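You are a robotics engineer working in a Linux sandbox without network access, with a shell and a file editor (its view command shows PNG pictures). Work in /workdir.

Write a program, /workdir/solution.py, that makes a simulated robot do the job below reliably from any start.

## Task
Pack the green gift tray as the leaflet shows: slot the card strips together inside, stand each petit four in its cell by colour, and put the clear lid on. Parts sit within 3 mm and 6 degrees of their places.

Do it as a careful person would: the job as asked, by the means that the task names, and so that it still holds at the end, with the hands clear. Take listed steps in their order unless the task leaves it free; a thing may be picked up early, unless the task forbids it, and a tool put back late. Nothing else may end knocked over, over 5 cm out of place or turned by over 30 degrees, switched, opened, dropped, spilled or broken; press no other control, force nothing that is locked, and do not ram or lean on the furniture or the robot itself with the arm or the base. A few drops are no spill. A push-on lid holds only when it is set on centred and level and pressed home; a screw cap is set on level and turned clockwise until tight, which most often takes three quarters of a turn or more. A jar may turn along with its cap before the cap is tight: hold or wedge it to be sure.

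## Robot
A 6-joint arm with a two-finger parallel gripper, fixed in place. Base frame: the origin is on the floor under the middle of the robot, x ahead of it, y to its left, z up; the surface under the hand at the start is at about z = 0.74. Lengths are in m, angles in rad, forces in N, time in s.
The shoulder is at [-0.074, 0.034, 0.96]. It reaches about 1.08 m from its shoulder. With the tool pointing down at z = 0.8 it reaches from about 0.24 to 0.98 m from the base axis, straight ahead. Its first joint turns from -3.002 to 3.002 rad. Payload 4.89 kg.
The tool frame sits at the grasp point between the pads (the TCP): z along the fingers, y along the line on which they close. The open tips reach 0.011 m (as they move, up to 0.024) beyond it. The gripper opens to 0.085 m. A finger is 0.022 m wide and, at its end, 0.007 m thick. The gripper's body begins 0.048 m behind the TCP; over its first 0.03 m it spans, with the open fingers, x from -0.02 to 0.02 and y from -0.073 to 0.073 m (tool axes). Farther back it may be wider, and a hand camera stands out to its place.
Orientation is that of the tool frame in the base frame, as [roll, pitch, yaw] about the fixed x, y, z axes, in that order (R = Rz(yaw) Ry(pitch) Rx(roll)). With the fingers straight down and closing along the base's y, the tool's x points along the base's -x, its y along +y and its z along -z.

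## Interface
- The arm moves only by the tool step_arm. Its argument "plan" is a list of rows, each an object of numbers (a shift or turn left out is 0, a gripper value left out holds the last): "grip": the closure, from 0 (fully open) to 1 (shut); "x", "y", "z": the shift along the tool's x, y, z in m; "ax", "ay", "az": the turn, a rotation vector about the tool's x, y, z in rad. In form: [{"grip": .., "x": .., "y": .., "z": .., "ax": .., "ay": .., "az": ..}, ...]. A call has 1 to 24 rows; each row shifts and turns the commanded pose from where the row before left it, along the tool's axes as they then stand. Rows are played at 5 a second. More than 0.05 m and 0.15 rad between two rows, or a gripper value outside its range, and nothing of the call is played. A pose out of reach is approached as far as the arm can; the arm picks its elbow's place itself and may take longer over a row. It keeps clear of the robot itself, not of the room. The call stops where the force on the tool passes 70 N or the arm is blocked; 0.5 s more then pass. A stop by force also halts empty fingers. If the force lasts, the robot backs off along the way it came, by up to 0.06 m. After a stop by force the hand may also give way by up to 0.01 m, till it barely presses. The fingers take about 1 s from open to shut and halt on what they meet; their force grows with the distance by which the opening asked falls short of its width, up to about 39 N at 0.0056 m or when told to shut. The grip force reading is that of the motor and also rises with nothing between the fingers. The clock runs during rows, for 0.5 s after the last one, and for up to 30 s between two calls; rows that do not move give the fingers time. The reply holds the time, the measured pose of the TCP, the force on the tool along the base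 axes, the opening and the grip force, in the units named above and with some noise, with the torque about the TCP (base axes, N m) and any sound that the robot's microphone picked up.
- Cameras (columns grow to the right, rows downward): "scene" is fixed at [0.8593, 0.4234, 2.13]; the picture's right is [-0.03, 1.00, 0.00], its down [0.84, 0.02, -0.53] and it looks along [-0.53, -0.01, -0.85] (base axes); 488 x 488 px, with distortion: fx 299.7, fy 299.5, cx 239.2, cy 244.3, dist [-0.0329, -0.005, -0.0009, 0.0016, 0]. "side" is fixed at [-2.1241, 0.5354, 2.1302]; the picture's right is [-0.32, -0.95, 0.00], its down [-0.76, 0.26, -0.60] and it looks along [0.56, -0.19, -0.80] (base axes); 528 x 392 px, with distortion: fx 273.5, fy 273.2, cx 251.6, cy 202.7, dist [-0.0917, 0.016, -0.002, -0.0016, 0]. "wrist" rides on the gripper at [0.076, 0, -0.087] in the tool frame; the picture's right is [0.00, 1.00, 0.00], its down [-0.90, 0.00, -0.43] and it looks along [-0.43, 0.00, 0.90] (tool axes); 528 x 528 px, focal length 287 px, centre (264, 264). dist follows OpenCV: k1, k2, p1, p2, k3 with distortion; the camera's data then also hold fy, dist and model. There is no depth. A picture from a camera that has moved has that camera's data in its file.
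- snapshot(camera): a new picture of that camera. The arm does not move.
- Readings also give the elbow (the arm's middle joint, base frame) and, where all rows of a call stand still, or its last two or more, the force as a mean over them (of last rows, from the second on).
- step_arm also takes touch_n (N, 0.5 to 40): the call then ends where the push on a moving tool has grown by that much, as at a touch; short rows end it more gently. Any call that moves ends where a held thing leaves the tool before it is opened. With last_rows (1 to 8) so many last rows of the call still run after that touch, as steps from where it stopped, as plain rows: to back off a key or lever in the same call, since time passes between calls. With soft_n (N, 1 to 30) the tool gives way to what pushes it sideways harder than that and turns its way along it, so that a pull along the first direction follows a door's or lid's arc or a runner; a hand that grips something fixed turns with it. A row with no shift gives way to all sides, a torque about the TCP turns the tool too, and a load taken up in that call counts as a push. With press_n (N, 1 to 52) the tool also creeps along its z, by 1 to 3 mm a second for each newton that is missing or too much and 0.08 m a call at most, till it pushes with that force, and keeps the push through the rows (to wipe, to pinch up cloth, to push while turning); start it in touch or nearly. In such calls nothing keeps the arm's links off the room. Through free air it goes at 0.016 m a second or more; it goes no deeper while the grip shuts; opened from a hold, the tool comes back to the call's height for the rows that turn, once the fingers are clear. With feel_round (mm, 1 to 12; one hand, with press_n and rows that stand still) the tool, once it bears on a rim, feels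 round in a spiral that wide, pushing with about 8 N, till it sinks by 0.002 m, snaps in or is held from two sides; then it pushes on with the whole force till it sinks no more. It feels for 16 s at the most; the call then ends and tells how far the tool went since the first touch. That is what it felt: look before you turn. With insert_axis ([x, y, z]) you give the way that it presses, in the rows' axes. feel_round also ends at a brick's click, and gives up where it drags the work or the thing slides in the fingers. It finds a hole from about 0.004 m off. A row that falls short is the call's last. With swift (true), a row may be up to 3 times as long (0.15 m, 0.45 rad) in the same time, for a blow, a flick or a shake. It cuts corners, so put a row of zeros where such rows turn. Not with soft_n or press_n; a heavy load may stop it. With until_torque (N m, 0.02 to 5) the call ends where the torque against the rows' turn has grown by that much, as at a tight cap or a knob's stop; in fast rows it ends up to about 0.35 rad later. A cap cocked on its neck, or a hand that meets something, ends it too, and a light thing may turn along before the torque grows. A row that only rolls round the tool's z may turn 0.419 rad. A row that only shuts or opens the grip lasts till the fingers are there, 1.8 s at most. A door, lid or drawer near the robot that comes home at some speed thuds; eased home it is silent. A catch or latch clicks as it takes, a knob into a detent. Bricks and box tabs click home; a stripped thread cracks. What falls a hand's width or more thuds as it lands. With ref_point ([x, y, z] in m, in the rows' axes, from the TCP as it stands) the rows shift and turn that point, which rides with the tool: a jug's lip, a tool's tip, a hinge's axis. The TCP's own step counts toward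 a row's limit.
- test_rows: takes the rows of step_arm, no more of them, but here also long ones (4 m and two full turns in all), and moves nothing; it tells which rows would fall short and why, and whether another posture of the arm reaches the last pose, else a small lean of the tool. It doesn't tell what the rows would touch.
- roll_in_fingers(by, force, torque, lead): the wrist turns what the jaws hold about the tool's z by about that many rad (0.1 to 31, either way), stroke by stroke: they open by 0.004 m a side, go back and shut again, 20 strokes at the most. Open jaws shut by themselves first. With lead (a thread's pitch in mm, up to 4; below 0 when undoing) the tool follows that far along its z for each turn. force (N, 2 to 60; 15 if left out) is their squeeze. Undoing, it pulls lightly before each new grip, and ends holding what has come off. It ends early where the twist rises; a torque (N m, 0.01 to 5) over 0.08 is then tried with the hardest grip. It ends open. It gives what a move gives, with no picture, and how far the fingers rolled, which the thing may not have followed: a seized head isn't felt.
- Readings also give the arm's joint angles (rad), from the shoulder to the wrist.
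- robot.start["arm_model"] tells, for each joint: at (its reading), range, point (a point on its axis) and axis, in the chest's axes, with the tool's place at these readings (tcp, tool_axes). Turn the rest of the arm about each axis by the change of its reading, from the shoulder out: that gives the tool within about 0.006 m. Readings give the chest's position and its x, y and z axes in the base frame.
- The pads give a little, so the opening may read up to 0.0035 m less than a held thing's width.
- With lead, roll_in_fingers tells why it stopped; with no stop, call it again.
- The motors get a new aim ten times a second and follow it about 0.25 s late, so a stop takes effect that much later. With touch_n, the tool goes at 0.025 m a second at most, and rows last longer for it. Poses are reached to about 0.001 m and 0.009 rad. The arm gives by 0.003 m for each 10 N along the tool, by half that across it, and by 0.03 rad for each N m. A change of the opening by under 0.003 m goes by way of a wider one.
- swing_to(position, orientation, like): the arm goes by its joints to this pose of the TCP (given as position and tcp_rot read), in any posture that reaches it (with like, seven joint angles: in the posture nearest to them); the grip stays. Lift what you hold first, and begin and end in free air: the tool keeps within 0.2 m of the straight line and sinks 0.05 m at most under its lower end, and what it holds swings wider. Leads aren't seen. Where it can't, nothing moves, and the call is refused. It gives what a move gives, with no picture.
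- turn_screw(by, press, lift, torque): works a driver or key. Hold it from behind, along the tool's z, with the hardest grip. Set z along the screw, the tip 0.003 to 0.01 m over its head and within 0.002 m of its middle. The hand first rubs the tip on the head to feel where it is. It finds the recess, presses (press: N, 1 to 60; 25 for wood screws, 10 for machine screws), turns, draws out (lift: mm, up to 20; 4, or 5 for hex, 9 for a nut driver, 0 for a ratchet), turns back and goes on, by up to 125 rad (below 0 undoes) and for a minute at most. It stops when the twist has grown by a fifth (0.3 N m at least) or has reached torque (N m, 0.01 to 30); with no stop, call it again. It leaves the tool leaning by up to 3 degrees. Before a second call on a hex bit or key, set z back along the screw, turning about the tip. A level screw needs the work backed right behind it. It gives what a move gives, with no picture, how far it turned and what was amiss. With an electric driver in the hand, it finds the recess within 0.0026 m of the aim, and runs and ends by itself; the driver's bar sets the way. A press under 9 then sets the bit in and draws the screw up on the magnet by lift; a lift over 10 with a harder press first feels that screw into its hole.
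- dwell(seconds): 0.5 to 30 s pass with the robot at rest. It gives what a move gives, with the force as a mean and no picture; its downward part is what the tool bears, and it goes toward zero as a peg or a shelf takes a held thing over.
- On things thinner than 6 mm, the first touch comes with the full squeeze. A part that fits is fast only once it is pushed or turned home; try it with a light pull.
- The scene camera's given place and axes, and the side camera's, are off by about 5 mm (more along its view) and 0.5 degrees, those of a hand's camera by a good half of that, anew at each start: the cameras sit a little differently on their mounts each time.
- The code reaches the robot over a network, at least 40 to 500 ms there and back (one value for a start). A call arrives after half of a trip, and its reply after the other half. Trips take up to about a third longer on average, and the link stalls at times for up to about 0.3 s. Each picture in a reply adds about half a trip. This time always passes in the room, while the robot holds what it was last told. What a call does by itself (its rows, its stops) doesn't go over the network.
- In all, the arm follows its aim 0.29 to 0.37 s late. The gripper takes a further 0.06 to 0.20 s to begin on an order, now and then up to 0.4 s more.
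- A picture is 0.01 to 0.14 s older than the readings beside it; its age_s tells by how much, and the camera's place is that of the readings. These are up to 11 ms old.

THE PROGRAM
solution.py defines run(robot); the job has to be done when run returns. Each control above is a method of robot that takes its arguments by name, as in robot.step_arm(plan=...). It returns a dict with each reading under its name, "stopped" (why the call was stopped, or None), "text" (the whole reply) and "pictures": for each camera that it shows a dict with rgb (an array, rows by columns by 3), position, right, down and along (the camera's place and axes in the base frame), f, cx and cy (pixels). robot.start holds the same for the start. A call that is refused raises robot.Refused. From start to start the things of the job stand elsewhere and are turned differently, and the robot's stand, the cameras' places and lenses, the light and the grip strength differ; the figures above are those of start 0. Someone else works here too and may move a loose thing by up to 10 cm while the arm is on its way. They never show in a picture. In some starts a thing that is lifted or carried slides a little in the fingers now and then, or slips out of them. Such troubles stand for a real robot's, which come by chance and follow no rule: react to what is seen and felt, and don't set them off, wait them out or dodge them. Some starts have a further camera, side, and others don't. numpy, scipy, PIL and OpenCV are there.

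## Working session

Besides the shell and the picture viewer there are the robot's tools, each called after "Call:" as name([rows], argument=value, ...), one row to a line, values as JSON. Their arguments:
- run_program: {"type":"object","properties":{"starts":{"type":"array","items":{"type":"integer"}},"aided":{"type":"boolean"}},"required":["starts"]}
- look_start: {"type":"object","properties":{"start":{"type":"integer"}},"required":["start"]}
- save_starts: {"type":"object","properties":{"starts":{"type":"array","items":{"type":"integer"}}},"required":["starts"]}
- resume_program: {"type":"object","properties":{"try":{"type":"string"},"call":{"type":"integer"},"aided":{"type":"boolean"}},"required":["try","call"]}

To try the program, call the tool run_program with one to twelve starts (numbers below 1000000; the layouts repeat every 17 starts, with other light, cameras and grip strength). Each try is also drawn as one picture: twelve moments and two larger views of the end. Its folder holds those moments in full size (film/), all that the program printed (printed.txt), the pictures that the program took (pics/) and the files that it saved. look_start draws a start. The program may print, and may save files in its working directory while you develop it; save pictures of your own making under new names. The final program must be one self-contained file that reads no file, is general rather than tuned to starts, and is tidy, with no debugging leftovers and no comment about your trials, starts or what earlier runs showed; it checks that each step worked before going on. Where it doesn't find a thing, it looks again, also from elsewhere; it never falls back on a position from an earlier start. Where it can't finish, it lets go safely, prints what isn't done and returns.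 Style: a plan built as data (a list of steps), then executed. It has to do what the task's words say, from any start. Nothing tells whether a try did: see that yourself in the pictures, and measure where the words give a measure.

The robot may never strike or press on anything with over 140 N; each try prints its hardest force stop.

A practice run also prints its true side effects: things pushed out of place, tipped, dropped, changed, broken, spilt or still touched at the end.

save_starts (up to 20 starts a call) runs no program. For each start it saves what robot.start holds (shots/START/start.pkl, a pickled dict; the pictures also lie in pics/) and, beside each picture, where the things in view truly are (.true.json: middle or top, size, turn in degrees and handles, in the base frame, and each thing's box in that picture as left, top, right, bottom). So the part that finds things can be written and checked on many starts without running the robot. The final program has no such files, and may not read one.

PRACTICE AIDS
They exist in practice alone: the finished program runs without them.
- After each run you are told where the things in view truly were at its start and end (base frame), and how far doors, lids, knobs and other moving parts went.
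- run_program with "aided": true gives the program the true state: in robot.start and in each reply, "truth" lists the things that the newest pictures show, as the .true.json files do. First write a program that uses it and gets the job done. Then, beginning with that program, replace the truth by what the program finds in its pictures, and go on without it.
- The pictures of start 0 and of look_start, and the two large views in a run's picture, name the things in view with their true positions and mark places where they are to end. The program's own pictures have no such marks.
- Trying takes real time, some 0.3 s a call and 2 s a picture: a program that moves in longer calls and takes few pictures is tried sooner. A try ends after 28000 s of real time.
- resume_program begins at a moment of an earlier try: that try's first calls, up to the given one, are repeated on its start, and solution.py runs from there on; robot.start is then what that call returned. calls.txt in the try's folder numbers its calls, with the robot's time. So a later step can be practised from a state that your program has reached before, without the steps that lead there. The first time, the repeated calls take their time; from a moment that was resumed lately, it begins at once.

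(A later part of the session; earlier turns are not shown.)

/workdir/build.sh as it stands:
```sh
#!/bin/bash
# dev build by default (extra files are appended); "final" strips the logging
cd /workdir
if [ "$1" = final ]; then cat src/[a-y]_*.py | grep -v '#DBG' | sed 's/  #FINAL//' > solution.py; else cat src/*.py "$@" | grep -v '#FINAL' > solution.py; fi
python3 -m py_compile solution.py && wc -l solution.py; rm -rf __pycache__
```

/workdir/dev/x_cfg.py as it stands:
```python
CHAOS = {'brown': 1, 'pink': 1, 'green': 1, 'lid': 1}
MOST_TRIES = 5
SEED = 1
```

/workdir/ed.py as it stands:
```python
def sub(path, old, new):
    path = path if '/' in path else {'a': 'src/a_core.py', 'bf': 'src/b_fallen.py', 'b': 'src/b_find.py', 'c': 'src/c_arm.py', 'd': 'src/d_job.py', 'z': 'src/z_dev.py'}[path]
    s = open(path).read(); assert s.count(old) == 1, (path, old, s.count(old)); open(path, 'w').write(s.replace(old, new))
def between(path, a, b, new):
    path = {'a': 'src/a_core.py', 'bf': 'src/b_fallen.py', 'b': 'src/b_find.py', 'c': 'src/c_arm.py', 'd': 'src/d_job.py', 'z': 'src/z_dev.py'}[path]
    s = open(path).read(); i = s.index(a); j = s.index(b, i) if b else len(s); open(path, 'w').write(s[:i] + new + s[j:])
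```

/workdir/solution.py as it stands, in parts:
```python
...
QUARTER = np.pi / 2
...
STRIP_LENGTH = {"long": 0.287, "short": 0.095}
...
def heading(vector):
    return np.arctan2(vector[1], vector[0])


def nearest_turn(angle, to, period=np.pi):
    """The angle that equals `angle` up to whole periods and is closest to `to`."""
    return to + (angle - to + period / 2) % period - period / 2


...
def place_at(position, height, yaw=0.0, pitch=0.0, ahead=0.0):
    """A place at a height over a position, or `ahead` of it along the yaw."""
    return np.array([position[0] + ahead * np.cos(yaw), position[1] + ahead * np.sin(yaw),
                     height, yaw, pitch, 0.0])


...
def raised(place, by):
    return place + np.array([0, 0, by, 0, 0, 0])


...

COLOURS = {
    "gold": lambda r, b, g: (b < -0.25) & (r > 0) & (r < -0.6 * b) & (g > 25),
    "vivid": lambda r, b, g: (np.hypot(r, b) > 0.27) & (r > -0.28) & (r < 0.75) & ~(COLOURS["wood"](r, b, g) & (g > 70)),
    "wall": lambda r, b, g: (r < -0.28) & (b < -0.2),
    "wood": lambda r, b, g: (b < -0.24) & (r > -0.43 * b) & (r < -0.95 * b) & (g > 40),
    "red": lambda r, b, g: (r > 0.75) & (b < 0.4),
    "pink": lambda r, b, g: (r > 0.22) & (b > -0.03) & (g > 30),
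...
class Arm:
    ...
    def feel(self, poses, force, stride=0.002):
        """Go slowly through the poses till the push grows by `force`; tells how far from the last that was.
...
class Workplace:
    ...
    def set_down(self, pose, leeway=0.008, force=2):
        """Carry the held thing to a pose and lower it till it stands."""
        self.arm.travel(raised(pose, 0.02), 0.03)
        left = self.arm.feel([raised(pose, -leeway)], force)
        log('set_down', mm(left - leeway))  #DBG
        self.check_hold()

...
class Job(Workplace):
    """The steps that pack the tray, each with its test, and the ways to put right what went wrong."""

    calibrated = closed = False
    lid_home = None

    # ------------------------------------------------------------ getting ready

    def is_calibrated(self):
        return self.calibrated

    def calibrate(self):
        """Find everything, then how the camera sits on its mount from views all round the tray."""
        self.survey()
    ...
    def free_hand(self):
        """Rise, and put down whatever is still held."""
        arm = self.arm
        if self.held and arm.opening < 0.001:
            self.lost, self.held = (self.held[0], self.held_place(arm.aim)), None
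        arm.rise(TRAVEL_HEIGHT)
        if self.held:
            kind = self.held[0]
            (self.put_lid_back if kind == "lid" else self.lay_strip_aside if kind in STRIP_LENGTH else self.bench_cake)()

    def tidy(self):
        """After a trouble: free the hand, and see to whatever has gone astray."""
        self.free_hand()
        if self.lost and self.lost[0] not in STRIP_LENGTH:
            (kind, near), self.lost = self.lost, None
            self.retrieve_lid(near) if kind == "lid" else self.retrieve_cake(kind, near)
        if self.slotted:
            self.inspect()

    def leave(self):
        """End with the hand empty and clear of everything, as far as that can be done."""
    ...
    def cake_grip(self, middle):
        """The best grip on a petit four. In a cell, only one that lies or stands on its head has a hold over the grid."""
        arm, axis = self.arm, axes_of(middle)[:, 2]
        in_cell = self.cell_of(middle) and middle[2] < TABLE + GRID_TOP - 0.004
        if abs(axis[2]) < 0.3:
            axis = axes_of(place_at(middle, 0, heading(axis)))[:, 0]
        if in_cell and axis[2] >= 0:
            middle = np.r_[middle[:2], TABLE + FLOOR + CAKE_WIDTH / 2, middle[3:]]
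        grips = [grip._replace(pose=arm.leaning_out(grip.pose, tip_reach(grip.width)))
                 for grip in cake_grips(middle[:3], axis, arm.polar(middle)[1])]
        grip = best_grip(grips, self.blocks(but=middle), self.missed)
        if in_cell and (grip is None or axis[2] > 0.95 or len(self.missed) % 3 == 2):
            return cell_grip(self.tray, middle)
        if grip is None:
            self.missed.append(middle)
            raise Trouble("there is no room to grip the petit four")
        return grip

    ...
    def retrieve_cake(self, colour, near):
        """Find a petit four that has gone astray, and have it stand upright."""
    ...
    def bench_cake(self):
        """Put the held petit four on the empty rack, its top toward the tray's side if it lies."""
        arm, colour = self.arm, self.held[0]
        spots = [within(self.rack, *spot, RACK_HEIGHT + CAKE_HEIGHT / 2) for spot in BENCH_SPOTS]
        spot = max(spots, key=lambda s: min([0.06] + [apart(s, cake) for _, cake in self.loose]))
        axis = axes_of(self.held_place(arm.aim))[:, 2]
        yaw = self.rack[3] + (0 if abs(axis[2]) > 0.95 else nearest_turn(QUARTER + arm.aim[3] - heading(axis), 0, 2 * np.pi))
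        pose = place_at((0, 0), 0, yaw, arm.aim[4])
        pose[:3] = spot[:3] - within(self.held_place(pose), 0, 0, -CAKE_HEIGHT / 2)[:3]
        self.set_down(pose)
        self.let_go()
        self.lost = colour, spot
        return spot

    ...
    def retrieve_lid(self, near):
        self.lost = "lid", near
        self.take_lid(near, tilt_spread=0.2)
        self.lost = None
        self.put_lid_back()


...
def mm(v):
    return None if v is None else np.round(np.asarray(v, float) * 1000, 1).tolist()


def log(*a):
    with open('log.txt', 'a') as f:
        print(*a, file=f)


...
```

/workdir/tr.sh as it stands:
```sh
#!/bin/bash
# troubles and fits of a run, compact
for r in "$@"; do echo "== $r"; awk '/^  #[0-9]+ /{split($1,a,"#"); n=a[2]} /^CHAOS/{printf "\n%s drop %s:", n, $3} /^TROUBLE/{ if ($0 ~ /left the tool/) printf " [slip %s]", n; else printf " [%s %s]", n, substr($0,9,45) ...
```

```bash
cd /workdir && cat src/b_find.py src/b_fallen.py
```

```text
# ---------------------------------------------------------------- the card strips

def rack_shapes(x, y):
    inside = box(x, y, *RACK_HALF)
    return [share(inside) - share(box(x, y, *np.add(RACK_HALF, 0.025)) & ~inside)]


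def find_rack(views, centre, half):
    """The rough place of the wooden rack, or None."""
    plane, step = place_at(centre, TABLE + RACK_HEIGHT), 0.004
    wood = mosaic(views, lambda v: v.mask("wood"), plane, (half, half), step)
    score, rack = best_match([wood], rack_shapes, 0.21, plane, step, np.radians(np.arange(0, 180, 2)))
    return place_at(rack, TABLE, nearest_turn(rack[3], heading(rack))) if score > 0.45 else None


def match_rack(view, rack, reach):
    spots = [np.linspace(-0.9, 0.9, 30) * half for half in RACK_HALF[::-1]]
    outline = wall_outline(to_local(rack, view.at), RACK_HALF, np.array([[0, 0], [0, RACK_HEIGHT]]), spots, (1,))
    return Edges(view, 100 * (view.tint[1] - view.tint[0]), rack, *outline, reach)


def fit_rack(view, rack):
    """The rack's exact place from one view and a rough place, or None."""
    rack, _, agreed = fit_outline([view], match_rack, rack, [0.02, 0.02, FIXED, 0.2, FIXED, FIXED], (8, 5, 3))
    log('fit_rack', round(agreed, 2))  #DBG
    return place_at(rack, TABLE, rack[3]) if agreed > 0.5 else None


def find_table(views, rack):
    """The table's working area: from the near edge, where the warm floor ends, to beyond the rack."""
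    def warmth(view):
        r, b, _ = view.tint
        return np.where(np.hypot(r, b) < 0.42, np.clip(r - b, -0.1, 0.2), -0.05).astype(np.float32)

    def edge(frame):
        fall = -gaussian_filter1d(mosaic(views, warmth, frame, (0.13, 0.3), step).mean(0), 2, order=1)
        return fall.max(), within(frame, (fall.argmax() - len(fall) // 2) * step)

    step, corner = 0.003, within(rack, -RACK_HALF[0])
    frames = [within(within(corner, 0, 0, 0, turn), -0.05, 0.35) for turn in np.radians(np.arange(-25, 26))]
    _, near_edge = max(map(edge, frames), key=lambda pair: pair[0])
    return Block(within(near_edge, 0.252, -0.025), (0.25, 0.545), 0)


def card_lines(view, place, half, step):
    """From above: how much a thin line along x is brighter than both its sides."""
    blue, seen = view.from_above(np.log(view.rgb[..., 2] + 10), place, half, step)
    blue = cv2.GaussianBlur(blue, (0, 0), 0.0005 / step)
    aside = round(0.0035 / step)
    sides = np.maximum(np.roll(blue, aside, 0), np.roll(blue, -aside, 0))
    return (blue - sides) * seen


def find_strips(view, rack):
    """The kinds and rough places of the strips that stand in the rack's grooves."""
    plane, step = raised(rack, RACKED_HEIGHT), 0.001
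    lines = card_lines(view, plane, RACK_HALF + (0.025, 0.01), step)
    bright = (cv2.blur(lines, (7, 1)) > 0.28).astype(np.uint8)
    bright = cv2.morphologyEx(bright, cv2.MORPH_CLOSE, np.ones((1, 21), np.uint8))
    count, labels = cv2.connectedComponents(cv2.dilate(bright, np.ones((2, 1), np.uint8)))
    strips = []
    for label in range(1, count):
        y, x = (np.array(np.nonzero(labels == label)).T - np.array(lines.shape) // 2).T * step
        middle = (x.min() + x.max()) / 2
        for kind, length in STRIP_LENGTH.items():
            in_groove = any(box(middle - gx, y.mean() - gy, 0.008, 0.004) for gx, gy in GROOVES[kind])
            if in_groove and abs(np.ptp(x) - length) < 0.15 * length:
                slope, side = np.polyfit(x, y, 1)
                strips.append((kind, within(plane, middle, side + slope * middle, 0, np.arctan(slope))))
    return strips


def peak(values):
    """The index of the highest value, to a fraction of a step."""
    k = int(np.clip(np.argmax(values), 1, len(values) - 2))
    before, top, after = values[k - 1:k + 2]
    return k + np.clip(0.5 * (before - after) / min(before - 2 * top + after, -1e-9), -1, 1)


def fit_line(view, strip, half, leeway):
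    """A standing strip's place, shifted sideways and turned onto its bright upper edge, or None."""
    step = 0.0005
    for aside in (leeway, 0.007):
        lines = card_lines(view, strip, (half - 0.005, aside), step)
        x = (np.arange(lines.shape[1]) - lines.shape[1] // 2) * step
        spots = np.array([(x[part].mean(), (peak(lines[:, part].mean(1)) - len(lines) // 2) * step)
                          for part in np.array_split(np.arange(len(x)), 10)
                          if lines[:, part].mean(1).max() > 0.1])
        if len(spots) < 5:
            return None
        side, slope = solve(lambda q: (q[0] + q[1] * spots[:, 0] - spots[:, 1]) / 5e-4,
                            np.array([np.median(spots[:, 1]), 0]), 1, 0.0, [1, 1])
        strip = within(strip, 0, side, 0, np.arctan(slope))
    return strip


def fit_end(view, strip, kind):
    """A standing strip's place, shifted along its x till its near end is where that is seen, or None."""
    step, inward = 0.00025, 0.005
    rgb, _ = view.from_above(view.rgb, within(strip, inward - STRIP_LENGTH[kind] / 2), (0.025, 0.004), step)
    middle = len(rgb) // 2
    line, sides = rgb[middle - 2:middle + 3].mean(0), rgb[[0, 1, 2, -3, -2, -1]].mean(0)
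    card = np.median(line[-50:], 0)
    as_sides, as_card = (np.linalg.norm(line - other, axis=1) for other in (sides, card))
    is_card = (as_sides - as_card) / (as_sides + as_card + 10)
    end = peak(-np.cumsum(is_card)) + 0.5
    log('fit_end', round(float(is_card[int(end):].mean()), 2), mm(inward + (end - len(line) // 2) * step))  #DBG
    return within(strip, inward + (end - len(line) // 2) * step) if is_card[int(end):].mean() > 0.3 else None


# ---------------------------------------------------------------- the petits fours

def summits(score, least, step):
    """Local maxima at least 25 mm apart, as (x, y) from the map's middle, the highest first."""
    score, found = score.copy(), []
    while score.max() > least:
        cell = np.unravel_index(score.argmax(), score.shape)
        found.append((np.array(cell) - np.array(score.shape) // 2)[::-1] * step)
        cv2.circle(score, (int(cell[1]), int(cell[0])), round(0.025 / step), -1.0, -1)
    return found


def find_cakes(view, plane, half):
    """Upright petits fours with their tops near a plane, by the ring and dot: colours and rough places."""
    step = 0.001
    radius = np.hypot(*np.mgrid[-13:14, -13:14]) * step
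    disc = share((radius < 0.0132).astype(np.float32))
    pattern = ((radius < 0.0044) | (np.abs(radius - RING_RADIUS) < 0.001)).astype(np.float32)
    pattern = cv2.GaussianBlur(pattern, (0, 0), 1.0)
    pattern = pattern - (pattern * disc).sum()
    pattern *= disc / np.sqrt((pattern ** 2 * disc).sum())

    def mean(image):
        return cv2.filter2D(view.from_above(image, plane, half, step)[0], -1, disc)

    level, seen = view.from_above(np.log(view.rgb[..., 1] + 10), plane, half, step)
    level -= level.mean()
    spread = cv2.filter2D(level ** 2, -1, disc) - cv2.filter2D(level, -1, disc) ** 2
    match = cv2.filter2D(level, -1, pattern) / np.sqrt(np.maximum(spread, 0) + 0.05 ** 2)
    match *= cv2.filter2D(seen.astype(np.float32), -1, disc, borderType=cv2.BORDER_CONSTANT) > 0.97
    pink, green = mean(view.mask("pink")), mean(view.mask("green"))
    scores = {"pink": -match * (pink > 0.6), "green": -match * (green > 0.35), "brown": 0.8 * match * (green < 0.2)}
    return [(colour, within(plane, *spot))
            for colour, score in scores.items() for spot in summits(score, 0.4, step)]


def fit_ring(views, colour, cake, height_spread, tilt_spread=FIXED):
    """A petit four's exact place from close views of its ring, or None."""
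    angle = np.linspace(0, 2 * np.pi, 36, endpoint=False)
    out = np.stack([np.cos(angle), np.sin(angle), 0 * angle], 1)
    tangents = np.cross(UP, out)
    outline = (np.r_[out * (RING_RADIUS - 0.001), out * (RING_RADIUS + 0.001)],
               np.r_[tangents, tangents], np.r_[out, -out])

    def match(view, place, reach):
        return Edges(view, view.rgb[..., 1] * (1 if colour == "brown" else -1), place, *outline, reach)

    cake, points, agreed = fit_outline(views, match, cake, [0.01, 0.01, height_spread, FIXED, tilt_spread, FIXED],
                                       (3, 3, 2))
    fit_ring.last = agreed  #DBG
    return cake if agreed > 0.5 and len(points) > 30 * len(views) else None


def read_cells(view, tray):
    """The cells that are not empty: the colour and offset of what stands there, or None for anything else."""
    tops, cells = raised(tray, FLOOR + CAKE_HEIGHT), {}
    found = find_cakes(view, tops, TRAY_HALF + 0.015)
    for cell in CELLS:
        gold, _ = view.from_above(view.mask("gold"), within(tops, *cell, -CAKE_HEIGHT / 2), (0.006, 0.006), 0.001)
        if gold.mean() < 0.6:
            cells[cell] = None
        for colour, rough in found:
            cake = fit_ring([view], colour, rough, FIXED) if apart(rough, within(tops, *cell)) < 0.018 else None
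            if cake is not None:
                cells[cell] = colour, to_local(tray, cake[:3])[:2] - cell
    return cells


# ---------------------------------------------------------------- the lid

def ribbon_shapes(x, y):
    cross = box(x, y, *RIBBON_HALF) | box(x, y, *BOW_HALF)
    return [share(cross) - 2 * share(box(x, y, 0.07, 0.075) & ~cross)]


def find_lid(views, centre, half):
    """The rough place of the clear lid from the cross of its red ribbon and bow, or None."""
    plane, step = place_at(centre, TABLE + LID_HEIGHT + 0.004), 0.003
    red = mosaic(views, lambda v: v.mask("red"), plane, (half, half), step)
    score, lid = best_match([red], ribbon_shapes, 0.105, plane, step, np.radians(np.arange(0, 180, 3)))
    return place_at(lid, TABLE + LID_HEIGHT, nearest_turn(lid[3], heading(lid) - QUARTER)) if score > 0.3 else None


def match_lid(view, lid, reach):
    outline = [([side * RIBBON_HALF[0], y, 0], [0, 1, 0], [-side, 0, 0])
               for side in (-1, 1) for y in np.r_[-49:-28:2, 29:50:2] / 1000]
    outline += [([x, side * RIBBON_HALF[1], 0], [1, 0, 0], [0, -side, 0])
                for side in (-1, 1) for x in np.linspace(-0.006, 0.006, 9)]
    return Edges(view, view.rgb[..., 0] - view.rgb[..., 1], lid, *np.moveaxis(outline, 1, 0), reach)


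def fit_lid(views, lid, height_spread, turn_spread, tilt_spread=FIXED):
    """The lid's exact place from the edges of the ribbon across its top, or None."""
    spread = [0.02, 0.02, height_spread, turn_spread, FIXED, tilt_spread]
    lid, points, agreed = fit_outline(views, match_lid, lid, spread, (8, 5, 3, 2))
    log('fit_lid', round(agreed, 2), len(points))  #DBG
    return lid if agreed > 0.6 and len(points) > 20 * len(views) else None


# ---------------------------------------------------------------- things that have fallen
# A fallen thing's place is its middle, with z toward what should be its top. Its "body" is a set
# of points on it, with their normals and the layer of evidence that each is scored on.


def strip_body(kind):
    """Both faces of a strip (layer 0), its upper and lower edge (1), and a margin round the faces (2)."""
    half, high = STRIP_LENGTH[kind] / 2, STRIP_HEIGHT / 2
    along = np.linspace(-1, 1, 96 if kind == "short" else 144) * (half - 0.0005)
    face = [(x, (k % 6 / 2.5 - 1) * (high - 0.001), 0) for k, x in enumerate(along)]
    face += [(x, side * (high + 0.0015), 2) for x in along[3::6] for side in (-1, 1)]
    face += [(side * (half + 0.0015), z, 2) for z in np.linspace(-high, high, 8) for side in (-1, 1)]
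    parts = [((x, side * STRIP_THICKNESS / 2, z), (0, side, 0), layer) for x, z, layer in face for side in (-1, 1)]
    parts += [((x, 0, side * high), side * UP, 1) for x in along[1::3] for side in (-1, 1)]
    return tuple(np.array(column) for column in zip(*parts))


def cake_body():
    """A petit four's icing (layer 0), cup (1), the cup's pleats (2), piping (3) and the icing round that (4)."""
    def circle(radius, z, count, normal, layer):
        out = [np.array([np.cos(a), np.sin(a), 0]) for a in np.linspace(0, 2 * np.pi, count, endpoint=False) + 700 * z]
        return [(radius * o + (z - CAKE_HEIGHT / 2) * UP, o if normal is None else normal, layer) for o in out]

    sides = (1.7, 2), (5.2, 2), (8.5, 1), (11.2, 1), (14.5, 0), (17.8, 0), (21, 0), (24.3, 0), (27.6, 0)
    parts = [circle(0.0161, z / 1000, 28, None, layer) for z, layer in sides]
    parts += [circle(radius / 1000, 0, count, -UP, 1) for radius, count in ((3, 7), (8.5, 22), (13.5, 34))]
    parts += [circle(radius / 1000, 0.0303, count, UP, 4) for radius, count in ((6.5, 14), (13, 24))]
    parts += [circle(0.002, 0.0335, 6, UP, 3), circle(RING_RADIUS, CAKE_HEIGHT, 20, UP, 3)]
    return tuple(np.array(column) for column in zip(*sum(parts, [])))


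def skyline(view, blocks, margin):
    """For each pixel, the height of the highest of these blocks that it shows, or 0."""
    heights = np.zeros(view.clear.shape, np.float32)
    ways = [np.array([np.cos(a), np.sin(a), 0]) for a in np.linspace(0.3, 0.3 + 2 * np.pi, 13)]
    outlines = [to_base(block.place, [np.sign(way) * [*block.half, 0] + way * (block.radius + margin) for way in ways])
                for block in blocks]
    for z in np.arange(TABLE + FLOOR, TABLE + 0.06, 0.001):
        for outline in outlines:
            if -0.035 < z - outline[0, 2] <= 0.0005:
                pixels = view.project(outline * (1 - UP) + z * UP)
                cv2.fillConvexPoly(heights, np.round(pixels).astype(np.int32), float(z))
    return heights


def window(values, low, high, blur):
    """1 between two bounds and 0 outside, with soft edges."""
    return np.clip(np.minimum(values - low, high - values) / blur + 0.5, 0, 1)


def strip_evidence(view):
    """For each layer of a strip's body, how each pixel speaks for or against it."""
    card, shaded = view.mask("card"), np.maximum(view.mask("wall"), view.against_table[2] < 0.6)
    level = cv2.GaussianBlur(np.log(view.rgb + 10), (0, 0), 0.7)
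    ridge = cv2.morphologyEx(level, cv2.MORPH_TOPHAT, cv2.getStructuringElement(cv2.MORPH_ELLIPSE, (9, 9)))
    return [[2 * card - 1 + shaded, card * (0.7 + np.tanh(ridge.max(2) / 0.3)) - 0.5, -2 * card]]


def cake_evidence(view):
    """The same for a petit four of each colour."""
    r, b, g = view.against_table
    hue, depth = np.arctan2(-b, r), np.hypot(r, b)
    wood = window(hue, 0.79, 2, 0.08) * window(g, 0.38, 9, 0.1)
    brown = window(hue, -0.03, 0.97, 0.2) * window(depth, 0.12, 0.9, 0.06) * window(g, 0, 0.75, 0.15) * (1 - wood)
    cup = brown * window(hue, 0.48, 2, 0.2)
    pink = window(hue, -0.5, -0.04, 0.1) * window(depth, 0.18, 0.65, 0.1)
    green = window(hue, 1.6, 2.05, 0.15) * window(depth, 0.18, 1, 0.1) * window(g, 0.4, 9, 0.1)
    red = window(hue, -0.4, 0.2, 0.1) * window(depth, 0.65, 9, 0.1)
    cream = window(hue, 0.4, 1.1, 0.1) * window(depth, 0.07, 0.22, 0.03) * window(g, 0.6, 9, 0.1)
    layers = []
    for icing, piping in ((brown - cup, cream), (pink, red), (green, window(g, 0, 0.55, 0.15) * (1 - green))):
        either, top = np.maximum(icing, cup) + np.minimum(icing, cup), np.maximum(icing, piping)
        chocolate = icing is not pink and icing is not green
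        layers.append([2 * icing - 1 + 1.2 * cup * chocolate, 2 * cup - 1 + (1.2 if chocolate else 0.5) * icing,
                       2 * np.minimum(either, 1) - 1, 2 * piping + 0.5 * top - 1, 2 * icing - 1 + 0.3 * piping])
    return layers


def agreement(views, evidences, body, places):
    """For each kind of thing and each place: the evidence on a body there, as far as the views see it."""
    points, normals, layer = body
    axes = axes_of(places).transpose(0, 2, 1)
    points, normals = places[:, None, :3] + points @ axes, normals @ axes
    total = 0
    for view, (layers, hidden_below) in zip(views, evidences):
        rays = view.at - points
        facing = np.maximum((rays * normals).sum(-1) / np.linalg.norm(rays, axis=-1), 0)
        column, row = np.moveaxis(np.clip(view.project(points) + 0.5, 0, len(view.rgb) - 1).astype(int), 2, 0)
        total = total + (facing * (points[..., 2] > hidden_below[row, column]) * layers[:, layer, row, column]).mean(-1)
    return total / len(views)


def evolve(score, places, spread, chance):
    """The best place, and its score, found by scattering round ever fewer of the best ones so far."""
    for round_ in range(45):
        scores = np.concatenate([score(part) for part in np.array_split(places, len(places) // 300 + 1)])
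        best = places[np.argsort(-scores)[:max(60 - 3 * round_, 4)]]
        brood = np.repeat(best, 360 // len(best), 0)
        change = chance.normal(0, spread, brood.shape) * (chance.random(brood.shape) < 0.4)
        change *= 0.03 ** chance.random((len(brood), 1))
        axes = Rotation.from_euler("ZYX", brood[:, 3:])
        turned = axes * Rotation.from_rotvec(change[:, 3:])
        places = np.r_[best, np.c_[brood[:, :3] + axes.apply(change[:, :3]), turned.as_euler("ZYX")]]
    return best[0], scores.max()


def fit_fallen(views, kind, known, screens, centre, reach):
    """The likeliest kind and place of a fallen strip or "cake", and how well they agree with the views.

    Pixels that show known things tell nothing, and screens hide what lies behind them.
    """
    is_strip, evidences = kind in STRIP_LENGTH, []
    for view in views:
        free = view.on_table * (skyline(view, known, 0.001) == 0)
        layers = np.float32(strip_evidence(view) if is_strip else cake_evidence(view))
        evidences.append((gaussian_filter(layers, (0, 0, 0.8, 0.8)) * np.float32(free), skyline(view, screens, 0.0003)))
    plane, step = place_at(centre, TABLE + 0.02), 0.002
    signs = np.max([mosaic([view], lambda _: layers[:, :2].max((0, 1)), plane, (reach, reach), step)
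                    for view, (layers, _) in zip(views, evidences)], 0)
    spots = np.argwhere(cv2.blur(signs, (1, 1) if is_strip else (7, 7)) > 0.35)[:, ::-1] - len(signs) // 2
    if not len(spots):
        return kind, plane, 0.0
    chance, count = np.random.default_rng(0), 12000
    lowest, highest = TABLE + np.array((0, 0.05) if is_strip else (0.014, 0.065))
    places = np.c_[plane[:2] + step * spots[chance.integers(len(spots), size=count)],
                   chance.uniform(lowest, highest, count), Rotation.random(count, chance).as_euler("ZYX")]
    if is_strip:
        length = STRIP_LENGTH[kind]
        places[:, 4] *= 0.03 / length
        body, spread = strip_body(kind), [0.3 * length, 0.01, 0.01, 0.4, 0.02 / length, 0.02 / length]
    else:
        places[:, 4:] = np.c_[np.zeros(count), chance.choice([0, 0, 0.8, QUARTER, QUARTER, QUARTER, 2.35, 2.75], count)]
        body, spread = cake_body(), np.repeat((0.01, 0.7), 3)

    def score(candidates):
        """The agreement, less for poses sunk in the table, and for a petit four that neither stands nor lies."""
        tilt = np.arccos(np.cos(candidates[:, 4]) * np.cos(candidates[:, 5]))
        askew = np.minimum(tilt, np.abs(tilt - QUARTER)).clip(0, 0.25) * (not is_strip)
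        sunk = np.maximum(lowest - candidates[:, 2], 0)
        return agreement(views, evidences, body, candidates).max(0) * (1 - 0.4 * askew) - 10 * sunk

    place, best = evolve(score, places, spread, chance)
    if is_strip:
        return kind, right_way_up(views, kind, place), best
    return CAKE_COLOURS[agreement(views, evidences, body, place[None]).argmax()], place, best


def right_way_up(views, kind, strip):
    """The strip's place, turned over if need be so that its slots open on the proper edge."""
    slots = [0.0] if kind == "short" else [x for other, x in STRIPS if other == "short"]
    points = np.array([[(x + shift, 0, z if kind == "long" else -z) for x in slots for z in np.linspace(0.004, 0.012, 5)]
                       for shift in np.linspace(-0.009, 0.009, 19)])

    def contrast(way):
        """How much the slots stand out from the card beside them; a strip seldom lands standing on its head."""
        levels = [sample(np.log(view.rgb[..., 2] + 10), view.project(to_base(way, points))).mean(1) for view in views]
        marks = np.mean([np.abs(level[4:-4] - (level[:-8] + level[8:]) / 2) for level in levels], 0)
        log('slots', round(marks.max(), 3), axes_of(way)[2, 2].round(2))  #DBG
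        return marks.max() + 0.03 * axes_of(way)[2, 2]

    return max(strip, within(strip, 0, 0, 0, 0, 0, np.pi), key=contrast)
```

```bash
cd /workdir && ./build.sh final && cp solution.py /tmp/final.py && awk 'length>120{print FILENAME": "FNR": "length}' solution.py; python3 - <<'E'
import ast,re
src=open('/tmp/final.py').read(); t=ast.parse(src)
names=set()
for n in ast.walk(t):
    if isinstance(n,(ast.FunctionDef,ast.ClassDef)): names.add(n.name)
for n in t.body:
    if isinstance(n,ast.Assign):
        for x in ast.walk(n.targets[0]):
            if isinstance(x,ast.Name): names.add(x.id)
    if isinstance(n,(ast.Import,ast.ImportFrom)):
        for a in n.names: names.add(a.asname or a.name)
for nm in sorted(names):
    if len(re.findall(r'\b'+nm+r'\b',src))<2: print('unused',nm)
attrs=set(re.findall(r'self\.(\w+)',src))|{'lid_home'}
for a in attrs:
    if len(re.findall(r'\b'+a+r'\b',src))<2: print('attr',a)
# unused locals
for f in ast.walk(t):
    if isinstance(f,ast.FunctionDef):
        st={x.id for x in ast.walk(f) if isinstance(x,ast.Name) and isinstance(x.ctx,ast.Store)}|{a.arg for a in f.args.args}
        ld={x.id for x in ast.walk(f) if isinstance(x,ast.Name) and isinstance(x.ctx,ast.Load)}
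        u=st-ld-{'_','self'}
        if u: print(f.name,u)
print(re.findall(r'.*(?:log\(|mm\(|\.last|globals).*',src))
E
```

```text
1861 solution.py
solution.py: 244: 121
solution.py: 566: 121
solution.py: 1402: 121
solution.py: 1651: 122
solution.py: 1732: 125
unused run
attr lid_home
set_down {'left'}
['        return np.log(r / g), np.log(b / g), g', '    level = cv2.GaussianBlur(np.log(view.rgb + 10), (0, 0), 0.7)', '        levels = [sample(np.log(view.rgb[..., 2] + 10), view.project(to_base(way, points))).mean(1) for view in views]', '    blue, seen = view.from_above(np.log(view.rgb[..., 2] + 10), place, half, step)', '    level, seen = view.from_above(np.log(view.rgb[..., 1] + 10), plane, half, step)']
```

```bash
cd /workdir && python3 - <<'E'
from ed import *
sub('d', "    calibrated = closed = False\n    lid_home = None\n", "    calibrated = closed = False\n")
sub('d', """        left = self.arm.feel([raised(pose, -leeway)], force)
        log('set_down', mm(left - leeway))  #DBG
""", """        self.arm.feel([raised(pose, -leeway)], force)
        log('set_down', mm(self.arm.aim[2] - pose[2]))  #DBG
""")
sub('a', """(r < 0.75) & ~(COLOURS["wood"](r, b, g) & (g > 70)),""", """(r < 0.75) & ((g <= 70) | ~is_wood(r, b, g)),""")
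sub('a', """    "wood": lambda r, b, g: (b < -0.24) & (r > -0.43 * b) & (r < -0.95 * b) & (g > 40),
""", """    "wood": is_wood,
""")
sub('a', """COLOURS = {
""", """def is_wood(r, b, g):
    return (b < -0.24) & (r > -0.43 * b) & (r < -0.95 * b) & (g > 40)


COLOURS = {
""")
sub('bf', """    points = np.array([[(x + shift, 0, z if kind == "long" else -z) for x in slots for z in np.linspace(0.004, 0.012, 5)]
                       for shift in np.linspace(-0.009, 0.009, 19)])""",
"""    heights = np.linspace(0.004, 0.012, 5) * (1 if kind == "long" else -1)
    points = np.array([[(x + shift, 0, z) for x in slots for z in heights] for shift in np.linspace(-0.009, 0.009, 19)])""")
sub('bf', "How much the slots stand out from the card beside them; a strip seldom lands standing on its head.", "How much the slots stand out from the card beside them, and a little more for being upright.")
sub('d', """            kind = self.held[0]
            (self.put_lid_back if kind == "lid" else self.lay_strip_aside if kind in STRIP_LENGTH else self.bench_cake)()
""", """            ways = {"lid": self.put_lid_back, "long": self.lay_strip_aside, "short": self.lay_strip_aside}
            ways.get(self.held[0], self.bench_cake)()
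""")
sub('d', """            (kind, near), self.lost = self.lost, None
            self.retrieve_lid(near) if kind == "lid" else self.retrieve_cake(kind, near)
""", """            (kind, near), self.lost = self.lost, None
            if kind == "lid":
                self.retrieve_lid(near)
            else:
                self.retrieve_cake(kind, near)
""")
sub('d', "The best grip on a petit four. In a cell, only one that lies or stands on its head has a hold over the grid.", "The best grip on a petit four. One that stands upright in a cell offers no hold over the grid.")
sub('d', """        yaw = self.rack[3] + (0 if abs(axis[2]) > 0.95 else nearest_turn(QUARTER + arm.aim[3] - heading(axis), 0, 2 * np.pi))
        pose = place_at((0, 0), 0, yaw, arm.aim[4])
""", """        turn = 0 if abs(axis[2]) > 0.95 else nearest_turn(QUARTER + arm.aim[3] - heading(axis), 0, 2 * np.pi)
        pose = place_at((0, 0), 0, self.rack[3] + turn, arm.aim[4])
""")
E
./build.sh final; awk 'length>120{print FILENAME": "FNR": "length}' solution.py; ./build.sh dev/x_cfg.py dev/x_chaos.py
```

```text
1867 solution.py
2002 solution.py
```

Call:
run_program(starts=[10,12], aided=true)

```text
start 10: the program ran to its end; ended at 2804 s after 1269 calls; force stops 0; side effects: none; picture: runs/048_start10/film.png
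truly, at the start (base frame, m): green gift tray middle [0.335, 0.556, 0.752], turned -55.0 degrees; long card strip middle [0.522, 0.251, 0.759], turned 40.0 degrees; short card strip middle [0.388, 0.302, 0.759], turned 40.0 degrees; short card strip middle [0.414, 0.271, 0.759], turned 40.0 degrees; short card strip middle [0.44, 0.24, 0.759], turned 40.0 degrees; short card strip middle [0.496, 0.392, 0.759], turned 40.0 degrees; short card strip middle [0.521, 0.361, 0.759], turned 40.0 degrees; brown chocolate petit four middle [-0.025, 0.682, 0.761], turned -45.0 degrees; pink raspberry petit four middle [0.004, 0.552, 0.757], turned 7.0 degrees; green pistachio petit four middle [0.054, 0.524, 0.757], turned -128.0 degrees; brown chocolate petit four middle [0.018, 0.725, 0.761], turned -45.0 degrees; pink raspberry petit four middle [0.06, 0.682, 0.761], turned -45.0 degrees; green pistachio petit four middle [0.103, 0.64, 0.761], turned -45.0 degrees; green pistachio petit four middle [0.145, 0.682, 0.761], turned -45.0 degrees; pink raspberry petit four middle [0.103, 0.725, 0.761], turned -45.0 degrees; brown chocolate petit four middle [-0.032, 0.963, 0.757], turned -146.0 degrees
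truly, at the end (base frame, m): green gift tray middle [0.343, 0.562, 0.752], turned -54.0 degrees; long card strip middle [0.343, 0.561, 0.757], turned -54.0 degrees; short card strip middle [0.286, 0.639, 0.757], turned 36.0 degrees; short card strip middle [0.314, 0.6, 0.757], turned 36.0 degrees; short card strip middle [0.343, 0.562, 0.757], turned 36.0 degrees; short card strip middle [0.4, 0.484, 0.757], turned 36.0 degrees; short card strip middle [0.371, 0.523, 0.757], turned 38.0 degrees; brown chocolate petit four middle [0.434, 0.478, 0.761], turned -37.0 degrees; pink raspberry petit four middle [0.319, 0.635, 0.761], turned 40.0 degrees; green pistachio petit four middle [0.291, 0.672, 0.761], turned 176.0 degrees; brown chocolate petit four middle [0.253, 0.643, 0.761], turned -9.0 degrees; pink raspberry petit four middle [0.281, 0.605, 0.761], turned -9.0 degrees; green pistachio petit four middle [0.309, 0.567, 0.761], turned 149.0 degrees; green pistachio petit four middle [0.376, 0.557, 0.761], turned 117.0 degrees; pink raspberry petit four middle [0.367, 0.49, 0.761], turned -10.0 degrees; brown chocolate petit four middle [0.337, 0.528, 0.761], turned -112.0 degrees
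Not done: stand a pink petit four at (72, 24) mm; put the lid on

start 12: the program ran to its end; ended at 3068 s after 1285 calls; force stops 0; side effects: none; picture: runs/048_start12/film.png
truly, at the start (base frame, m): green gift tray middle [0.343, 0.482, 0.752], turned -42.0 degrees; long card strip middle [0.559, 0.211, 0.759], turned 47.0 degrees; short card strip middle [0.419, 0.245, 0.759], turned 47.0 degrees; short card strip middle [0.449, 0.218, 0.759], turned 47.0 degrees; short card strip middle [0.515, 0.348, 0.759], turned 47.0 degrees; short card strip middle [0.544, 0.32, 0.759], turned 47.0 degrees; brown chocolate petit four middle [-0.056, 0.714, 0.757], turned -77.0 degrees; pink raspberry petit four middle [0.012, 0.528, 0.757], turned 87.0 degrees; green pistachio petit four middle [0.073, 0.556, 0.761], turned 125.0 degrees; brown chocolate petit four middle [0.053, 0.689, 0.761], turned -45.0 degrees; pink raspberry petit four middle [0.095, 0.647, 0.761], turned -45.0 degrees; green pistachio petit four middle [0.138, 0.605, 0.761], turned -45.0 degrees; green pistachio petit four middle [0.18, 0.647, 0.761], turned -45.0 degrees; pink raspberry petit four middle [0.138, 0.689, 0.761], turned -45.0 degrees; brown chocolate petit four middle [0.089, 0.876, 0.757], turned 58.0 degrees; green pistachio petit four middle [0.223, 0.689, 0.761], turned -45.0 degrees
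truly, at the end (base frame, m): green gift tray middle [0.353, 0.49, 0.752], turned -42.0 degrees; long card strip middle [0.353, 0.49, 0.757], turned -42.0 degrees; short card strip middle [0.281, 0.553, 0.757], turned 49.0 degrees; short card strip middle [0.317, 0.521, 0.757], turned 49.0 degrees; short card strip middle [0.353, 0.49, 0.757], turned 46.0 degrees; short card strip middle [0.389, 0.457, 0.757], turned 48.0 degrees; short card strip middle [0.425, 0.426, 0.757], turned 48.0 degrees; brown chocolate petit four middle [0.247, 0.551, 0.761], turned 153.0 degrees; pink raspberry petit four middle [0.316, 0.556, 0.761], turned 39.0 degrees; green pistachio petit four middle [0.281, 0.588, 0.761], turned 86.0 degrees; brown chocolate petit four middle [0.46, 0.428, 0.761], turned -117.0 degrees; pink raspberry petit four middle [0.424, 0.459, 0.761], turned -117.0 degrees; green pistachio petit four middle [0.388, 0.491, 0.761], turned -35.0 degrees; green pistachio petit four middle [0.426, 0.39, 0.761], turned -87.0 degrees; pink raspberry petit four middle [0.283, 0.521, 0.761], turned -7.0 degrees; brown chocolate petit four middle [0.351, 0.53, 0.761], turned -32.0 degrees
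Not done: stand a brown petit four at (-24, 24) mm; stand a brown petit four at (24, -24) mm; put the lid on
```

```bash
cd /workdir && ./tr.sh 048_start10 | cut -c1-150 | tail -70
```

```text
== 048_start10
 T T T T T [137 the strip does not go home] f3s(z756,u1.0,0.08) f3s(z756,u0.99,0.08) T S T T
222 drop brown: [slip 224] f3b(z754,u-0.02,0.13) f3b(z755,u-0.0,0.15) T f3b(z769,u-0.01,0.15) T T L T L T
334 drop brown: [slip 336] T L T
370 drop pink: [slip 372] T L T
406 drop pink: [slip 408] T L T
442 drop green: [slip 444] f3g(z760,u0.14,0.09) f3g(z760,u0.02,0.10) T f3g(z770,u-0.0,0.12) T T L T
543 drop green: [slip 545] f3p(z759,u1.0,0.16) f3p(z759,u1.0,0.16) T T L T [623 the fingers met something on the way down] T [636 the fingers did not 
649 drop pink: [slip 651] T L [683 the petit four is not clearly seen] f3g(z758,u-0.01,0.10) f3g(z760,u0.0,0.13) T
718 drop green: [slip 720] f3g(z785,u0.02,0.10) f3g(z785,u0.03,0.11) T f3g(z770,u0.0,0.12) T T L T L T
832 drop pink: [slip 834] f3b(z757,u-0.02,0.08) f3b(z756,u-0.91,0.06) T f3b(z773,u-0.94,0.10) T f3p(z769,u-0.01,0.13) T T L T
944 drop green: [slip 946] f3g(z754,u0.05,0.09) f3g(z755,u0.07,0.13) T f3g(z769,u-0.01,0.12) T T L T L T L T L T L T L T L T
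1167 drop pink: [slip 1169] f3p(z755,u0.02,0.14) f3p(z756,u-0.0,0.15) T f3p(z769,u-0.0,0.14) T T L T
1264 drop pink: [slip 1267]
end 1269
```

```bash
cd /workdir && ./tr.sh 048_start12 | cut -c1-150 | tail -70
```

```text
== 048_start12
 T [slip 32] T T T T T T T
181 drop brown: [slip 183] f3b(z754,u-0.01,0.10) f3b(z755,u-0.09,0.12) T f3b(z768,u-0.02,0.16) T T L T L T L T L T [330 the fingers did not get the pi
358 drop pink: [slip 360] T
377 drop pink: [slip 379] f3b(z759,u-0.12,0.01) f1p(z755,u-0.26,0.06) f3p(z761,u-0.9,0.09) T f3b(z769,u-0.2,0.08) T f3p(z768,u-0.01,0.13) T T L T
498 drop green: [slip 500] f3g(z778,u0.02,0.05) f3g(z765,u-0.02,0.04) T [532 the fingers met something on the way down] T L T
563 drop brown: [slip 565] f3g(z781,u0.0,0.06) f3g(z767,u0.07,0.04) T T L T [638 the fingers met something on the way down] T L T
675 drop brown: [slip 677] f3b(z754,u-0.07,0.11) f3b(z755,u0.05,0.14) T f3b(z767,u-0.0,0.15) T T L T
771 drop pink: [slip 773] T L T
807 drop green: [slip 809] f3g(z761,u0.28,0.08) f3g(z760,u0.09,0.09) T [slip 846] f3g(z760,u0.08,0.08) f3g(z759,u0.03,0.08) T [slip 885] f3g(z759,u0.0
1062 drop brown: [slip 1064] T L T L T L T [1137 the fingers met something on the way down] T L T
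1173 drop brown: [slip 1176] T [1192 the fingers met something on the way down] T [1205 the fingers met something on the way down] T [1218 the fingers
end 1285
```

```bash
cd /workdir && cat tr.sh; grep -nE "^====|^TROUBLE|^CHAOS|^take|^lower|^inspect|^ring|^in hand" runs/048_start10/log.txt | awk -F: '$1>0' | sed -E 's/^[0-9]+://' | sed -E 's/inspect \[[^]]*\]/insp/; s/\(([0-9]), ([01])\): /\1\2:/g; s/[(){}'"'"']//g; s/, /,/g' | tail -95 | cut -c1-210
```

```text
#!/bin/bash
# troubles and fits of a run, compact
for r in "$@"; do echo "== $r"; awk '/^  #[0-9]+ /{split($1,a,"#"); n=a[2]} /^CHAOS/{printf "\n%s drop %s:", n, $3} /^TROUBLE/{ if ($0 ~ /left the tool/) printf " [slip %s]", n; else printf " [%s %s]", n, substr($0,9,45)} /^CRASH/{printf " CRASH %s", n} /^fit [13]/{gsub(/[\[\],]/,""); printf " f%s%s(z%d,u%s,%.2f)", $2, substr($3,1,1), $6, $13, $14} /^take/{printf " T"} /^lower/{printf " L"}  /^==== slot/{if (n>170) printf " S"} END{print "\nend", n}' runs/$r/log.txt; done
take brown [-30.1,960.9,786.8,1664.3,-320.0,-0.0] 0.044 left 0.0
in hand 1 [2.3,0.1,-1.9,-0.0,-28.3,0.0] 0.9722222222222222
lower 0.0 drop 8.0
insp 01:g,[1.1,-0.6],11:p,[-0.9,0.3],21:b,[0.7,0.7],51:b,[-1.6,2.0],00:b,[-0.5,0.6],10:p,[-1.4,0.9],20:g,[-0.4,0.6],30:b,[0.8,0.2],40:p,[-0.3,-1.4]
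==== stand a pink petit four at 72,24 mm
ring pink [454.0,253.4,785.4] 1.0
take pink [454.0,253.4,800.4,571.4,0.0,0.0] 0.044 left 0.0
CHAOS drop pink row 7 of 15
TROUBLE stopped: the held thing left the tool
==== tidy
insp 01:g,[1.0,-0.4],11:p,[-1.0,0.3],21:b,[0.6,0.5],51:b,[-1.4,1.4],00:b,[-0.8,0.7],10:p,[-1.6,0.9],20:g,[-0.6,0.4],30:b,[0.7,-0.1],40:p,[-0.4,-1.8]
take brown [401.1,397.8,789.3,876.9,0.0,0.0] 0.044 left 0.0
take brown [449.0,276.0,781.4,1683.4,960.0,0.0] 0.046 left 0.0
take pink [449.6,276.7,781.4,1701.0,960.0,0.0] 0.046 left 0.0
insp 01:g,[1.0,-0.8],11:p,[-1.0,0.1],21:b,[0.7,0.5],51:b,[-1.6,1.9],00:b,[-0.6,0.4],10:p,[-1.4,0.6],20:g,[-0.4,0.4],30:b,[0.9,0.1],40:p,[-0.2,-1.4]
==== stand a green petit four at 24,24 mm
ring green [514.2,315.6,784.6] 1.0
take green [514.2,315.6,799.7,607.3,0.0,0.0] 0.044 left 0.0
in hand 1 [-0.1,-0.0,0.5,0.0,-2.3,-0.0] 1.0
lower 0.0 drop 6.1
insp 01:g,[0.9,-1.2],11:p,[-1.1,-0.2],21:b,[0.6,0.3],31:g,[-0.4,-0.5],51:b,[-1.6,2.0],00:b,[-0.6,0.0],10:p,[-1.4,0.4],20:g,[-0.4,0.2],30:b,[0.9,-0.1],40:p,[-0.2,-1.4]
==== stand a green petit four at 120,-24 mm
ring green [135.1,748.0,775.2] 1.0
take green [135.1,748.0,790.3,1470.8,0.0,0.0] 0.044 left 0.0
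CHAOS drop green row 7 of 18
TROUBLE stopped: the held thing left the tool
==== tidy
insp 01:g,[0.8,-1.4],11:p,[-1.1,-0.4],21:b,[0.5,0.2],31:g,[-0.5,-0.6],51:b,[-1.7,2.0],00:b,[2.7,-0.2],10:p,[-1.4,0.2],20:g,[-0.5,0.1],30:b,[0.8,-0.1],40:p,[-0.2,-1.6]
take green [237.3,692.7,771.0,2212.6,0.0,0.0] 0.044 left 0.0
take green [501.4,326.8,781.4,2276.2,960.0,0.0] 0.046 left 0.0
insp 01:g,[1.0,-0.4],11:p,[-1.1,0.4],21:b,[0.7,0.8],31:g,[-0.3,-0.3],51:b,[-1.5,1.9],00:b,[2.6,0.7],10:p,[-1.6,0.9],20:g,[-0.5,0.6],30:b,[0.8,0.2],40:p,[-0.3,-1.4]
==== stand a brown petit four at -120,-24 mm
ring brown [254.2,641.7,775.5] 1.0
take brown [248.1,637.3,788.1,-940.1,0.0,0.0] 0.04 left 0.0
in hand 1 [0.7,-0.2,-0.1,-0.1,-30.0,0.0] 1.0
lower 0.0 drop 9.9
insp 01:g,[1.0,1.5],11:p,[-1.0,2.3],21:b,[0.7,2.9],31:g,[-0.4,1.4],51:b,[-1.5,4.7],00:b,[1.1,1.7],10:p,[-1.4,4.1],20:g,[-0.7,3.4],30:b,[0.8,3.6],40:p,[-0.2,2.3]
==== stand a brown petit four at -24,24 mm
ring brown [348.0,595.2,775.6] 1.0
take brown [351.8,598.0,788.1,-935.4,0.0,0.0] 0.04 left 0.0
in hand 1 [0.6,0.2,-0.2,0.1,-24.5,-0.0] 1.0
lower 0.0 drop 9.2
insp 01:g,[1.0,0.6],11:p,[-1.4,2.1],21:b,[-0.2,0.9],31:g,[-0.5,0.2],51:b,[-1.2,4.2],00:b,[1.0,1.0],10:p,[-1.5,3.3],20:g,[-0.8,3.0],30:b,[0.7,2.6],40:p,[-0.2,1.5]
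==== stand a brown petit four at 24,-24 mm
ring brown [339.8,529.0,774.9] 1.0
take brown [331.7,522.9,788.1,-931.8,0.0,0.0] 0.04 left 0.0
in hand 1 [1.5,0.1,0.1,-0.1,-27.2,0.0] 1.0
lower 0.0 drop 8.5
insp 01:g,[0.9,0.6],11:p,[-1.5,2.1],21:b,[-0.3,0.8],31:g,[-0.5,0.0],51:b,[-1.1,3.9],00:b,[0.7,1.0],10:p,[-1.6,3.2],20:g,[-0.9,2.9],30:b,[-0.5,-0.3],40:p,[-0.2,1.3]
==== stand a pink petit four at -72,24 mm
ring pink [319.3,636.4,774.7] 1.0
take pink [323.5,639.6,788.1,-930.9,0.0,0.0] 0.04 left 0.0
in hand 1 [0.3,-0.0,0.5,0.0,-1.5,-0.0] 1.0
lower 0.0 drop 8.2
insp 01:g,[0.8,0.2],11:p,[-0.8,-0.3],21:b,[-0.3,0.6],31:g,[-0.6,-0.2],51:b,[-1.1,4.1],00:b,[0.8,0.4],10:p,[-1.5,3.0],20:g,[-0.9,2.6],30:b,[-0.5,-0.5],40:p,[-0.2,1.4]
==== stand a pink petit four at -72,-24 mm
ring pink [281.7,608.1,774.7] 1.0
take pink [273.3,602.0,788.1,-934.1,0.0,0.0] 0.04 left 0.0
in hand 1 [0.7,-0.0,0.4,0.0,-7.7,-0.0] 1.0
lower 0.0 drop 7.9
insp 01:g,[0.8,0.0],11:p,[-0.8,-0.4],21:b,[-0.3,0.6],31:g,[-0.6,-0.0],51:b,[-1.2,4.5],00:b,[0.9,0.2],10:p,[0.8,-0.1],20:g,[-0.8,2.6],30:b,[-0.4,-0.4],40:p,[-0.1,1.5]
==== stand a green petit four at -24,-24 mm
ring green [310.8,569.3,774.4] 1.0
take green [302.7,563.4,788.1,-938.6,0.0,0.0] 0.04 left 0.0
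in hand 1 [0.0,-0.0,0.9,0.0,-5.4,-0.0] 1.0
lower 0.0 drop 7.9
insp 01:g,[0.7,-0.1],11:p,[-1.0,-0.4],21:b,[-0.4,0.5],31:g,[-0.6,-0.2],51:b,[-1.1,4.3],00:b,[0.7,0.1],10:p,[0.7,-0.2],20:g,[-0.4,-0.3],30:b,[-0.5,-0.6],40:p,[-0.1,1.3]
==== stand a brown petit four at 120,24 mm
ring brown [436.3,483.0,775.5] 1.0
take brown [438.7,484.8,788.1,-937.9,0.0,0.0] 0.04 left 0.0
in hand 1 [0.7,0.2,-0.4,-0.0,-31.7,0.0] 1.0
lower 0.0 drop 8.3
insp 01:g,[0.8,0.6],11:p,[-0.8,0.1],21:b,[-0.3,0.9],31:g,[-0.5,0.0],51:b,[1.0,-0.7],00:b,[0.7,0.8],10:p,[0.7,0.3],20:g,[-0.4,0.1],30:b,[-0.5,-0.3],40:p,[-0.2,1.5]
==== stand a pink petit four at 72,24 mm
ring pink [452.8,263.8,784.5] 1.0
take pink [452.8,263.8,799.6,591.5,0.0,0.0] 0.044 left 0.0
CHAOS drop pink row 10 of 15
TROUBLE stopped: the held thing left the tool
==== tidy
insp 01:g,[0.9,-0.0],11:p,[-0.8,-0.4],21:b,[-0.3,0.4],31:g,[-0.6,-0.3],51:b,[0.8,-0.9],00:b,[0.9,0.3],10:p,[0.8,-0.1],20:g,[-0.4,-0.3],30:b,[-0.5,-0.7],40:p,[-0.2,1.3]
take pink [461.0,430.6,785.4,1333.0,0.0,0.0] 0.035 left 0.0
take pink [440.1,272.9,781.4,2382.7,960.0,0.0] 0.046 left 0.0
insp 01:g,[0.9,-0.0],11:p,[-0.7,-0.4],21:b,[-0.2,0.4],31:g,[-0.5,-0.3],51:b,[0.9,-0.9],00:b,[0.9,0.3],10:p,[0.9,-0.1],20:g,[-0.3,-0.3],30:b,[-0.5,-0.6],40:p,[-0.2,1.2]
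==== stand a green petit four at 120,-24 mm
ring green [512.5,317.4,784.8] 1.0
take green [512.5,317.4,799.8,611.6,0.0,0.0] 0.044 left 0.0
in hand 1 [0.1,-0.0,0.4,-0.0,-3.7,0.0] 1.0
lower 0.0 drop 6.5
insp 01:g,[1.0,-0.2],11:p,[-0.7,-0.5],21:b,[-0.2,0.5],31:g,[-0.5,-0.1],51:b,[0.9,-0.6],00:b,[1.0,0.2],10:p,[0.9,-0.2],20:g,[-0.2,-0.3],30:b,[-0.4,-0.5],40:p,[-0.1,1.4],50:g,[-0.8,-0.7]
==== stand a pink petit four at 72,24 mm
ring pink [449.3,264.5,785.0] 1.0
take pink [449.3,264.5,800.1,596.9,0.0,0.0] 0.044 left 0.0
in hand 1 [0.3,-0.1,0.1,0.0,-0.2,-0.0] 1.0
CHAOS drop pink row 5 of 7
TROUBLE stopped: the held thing left the tool
```

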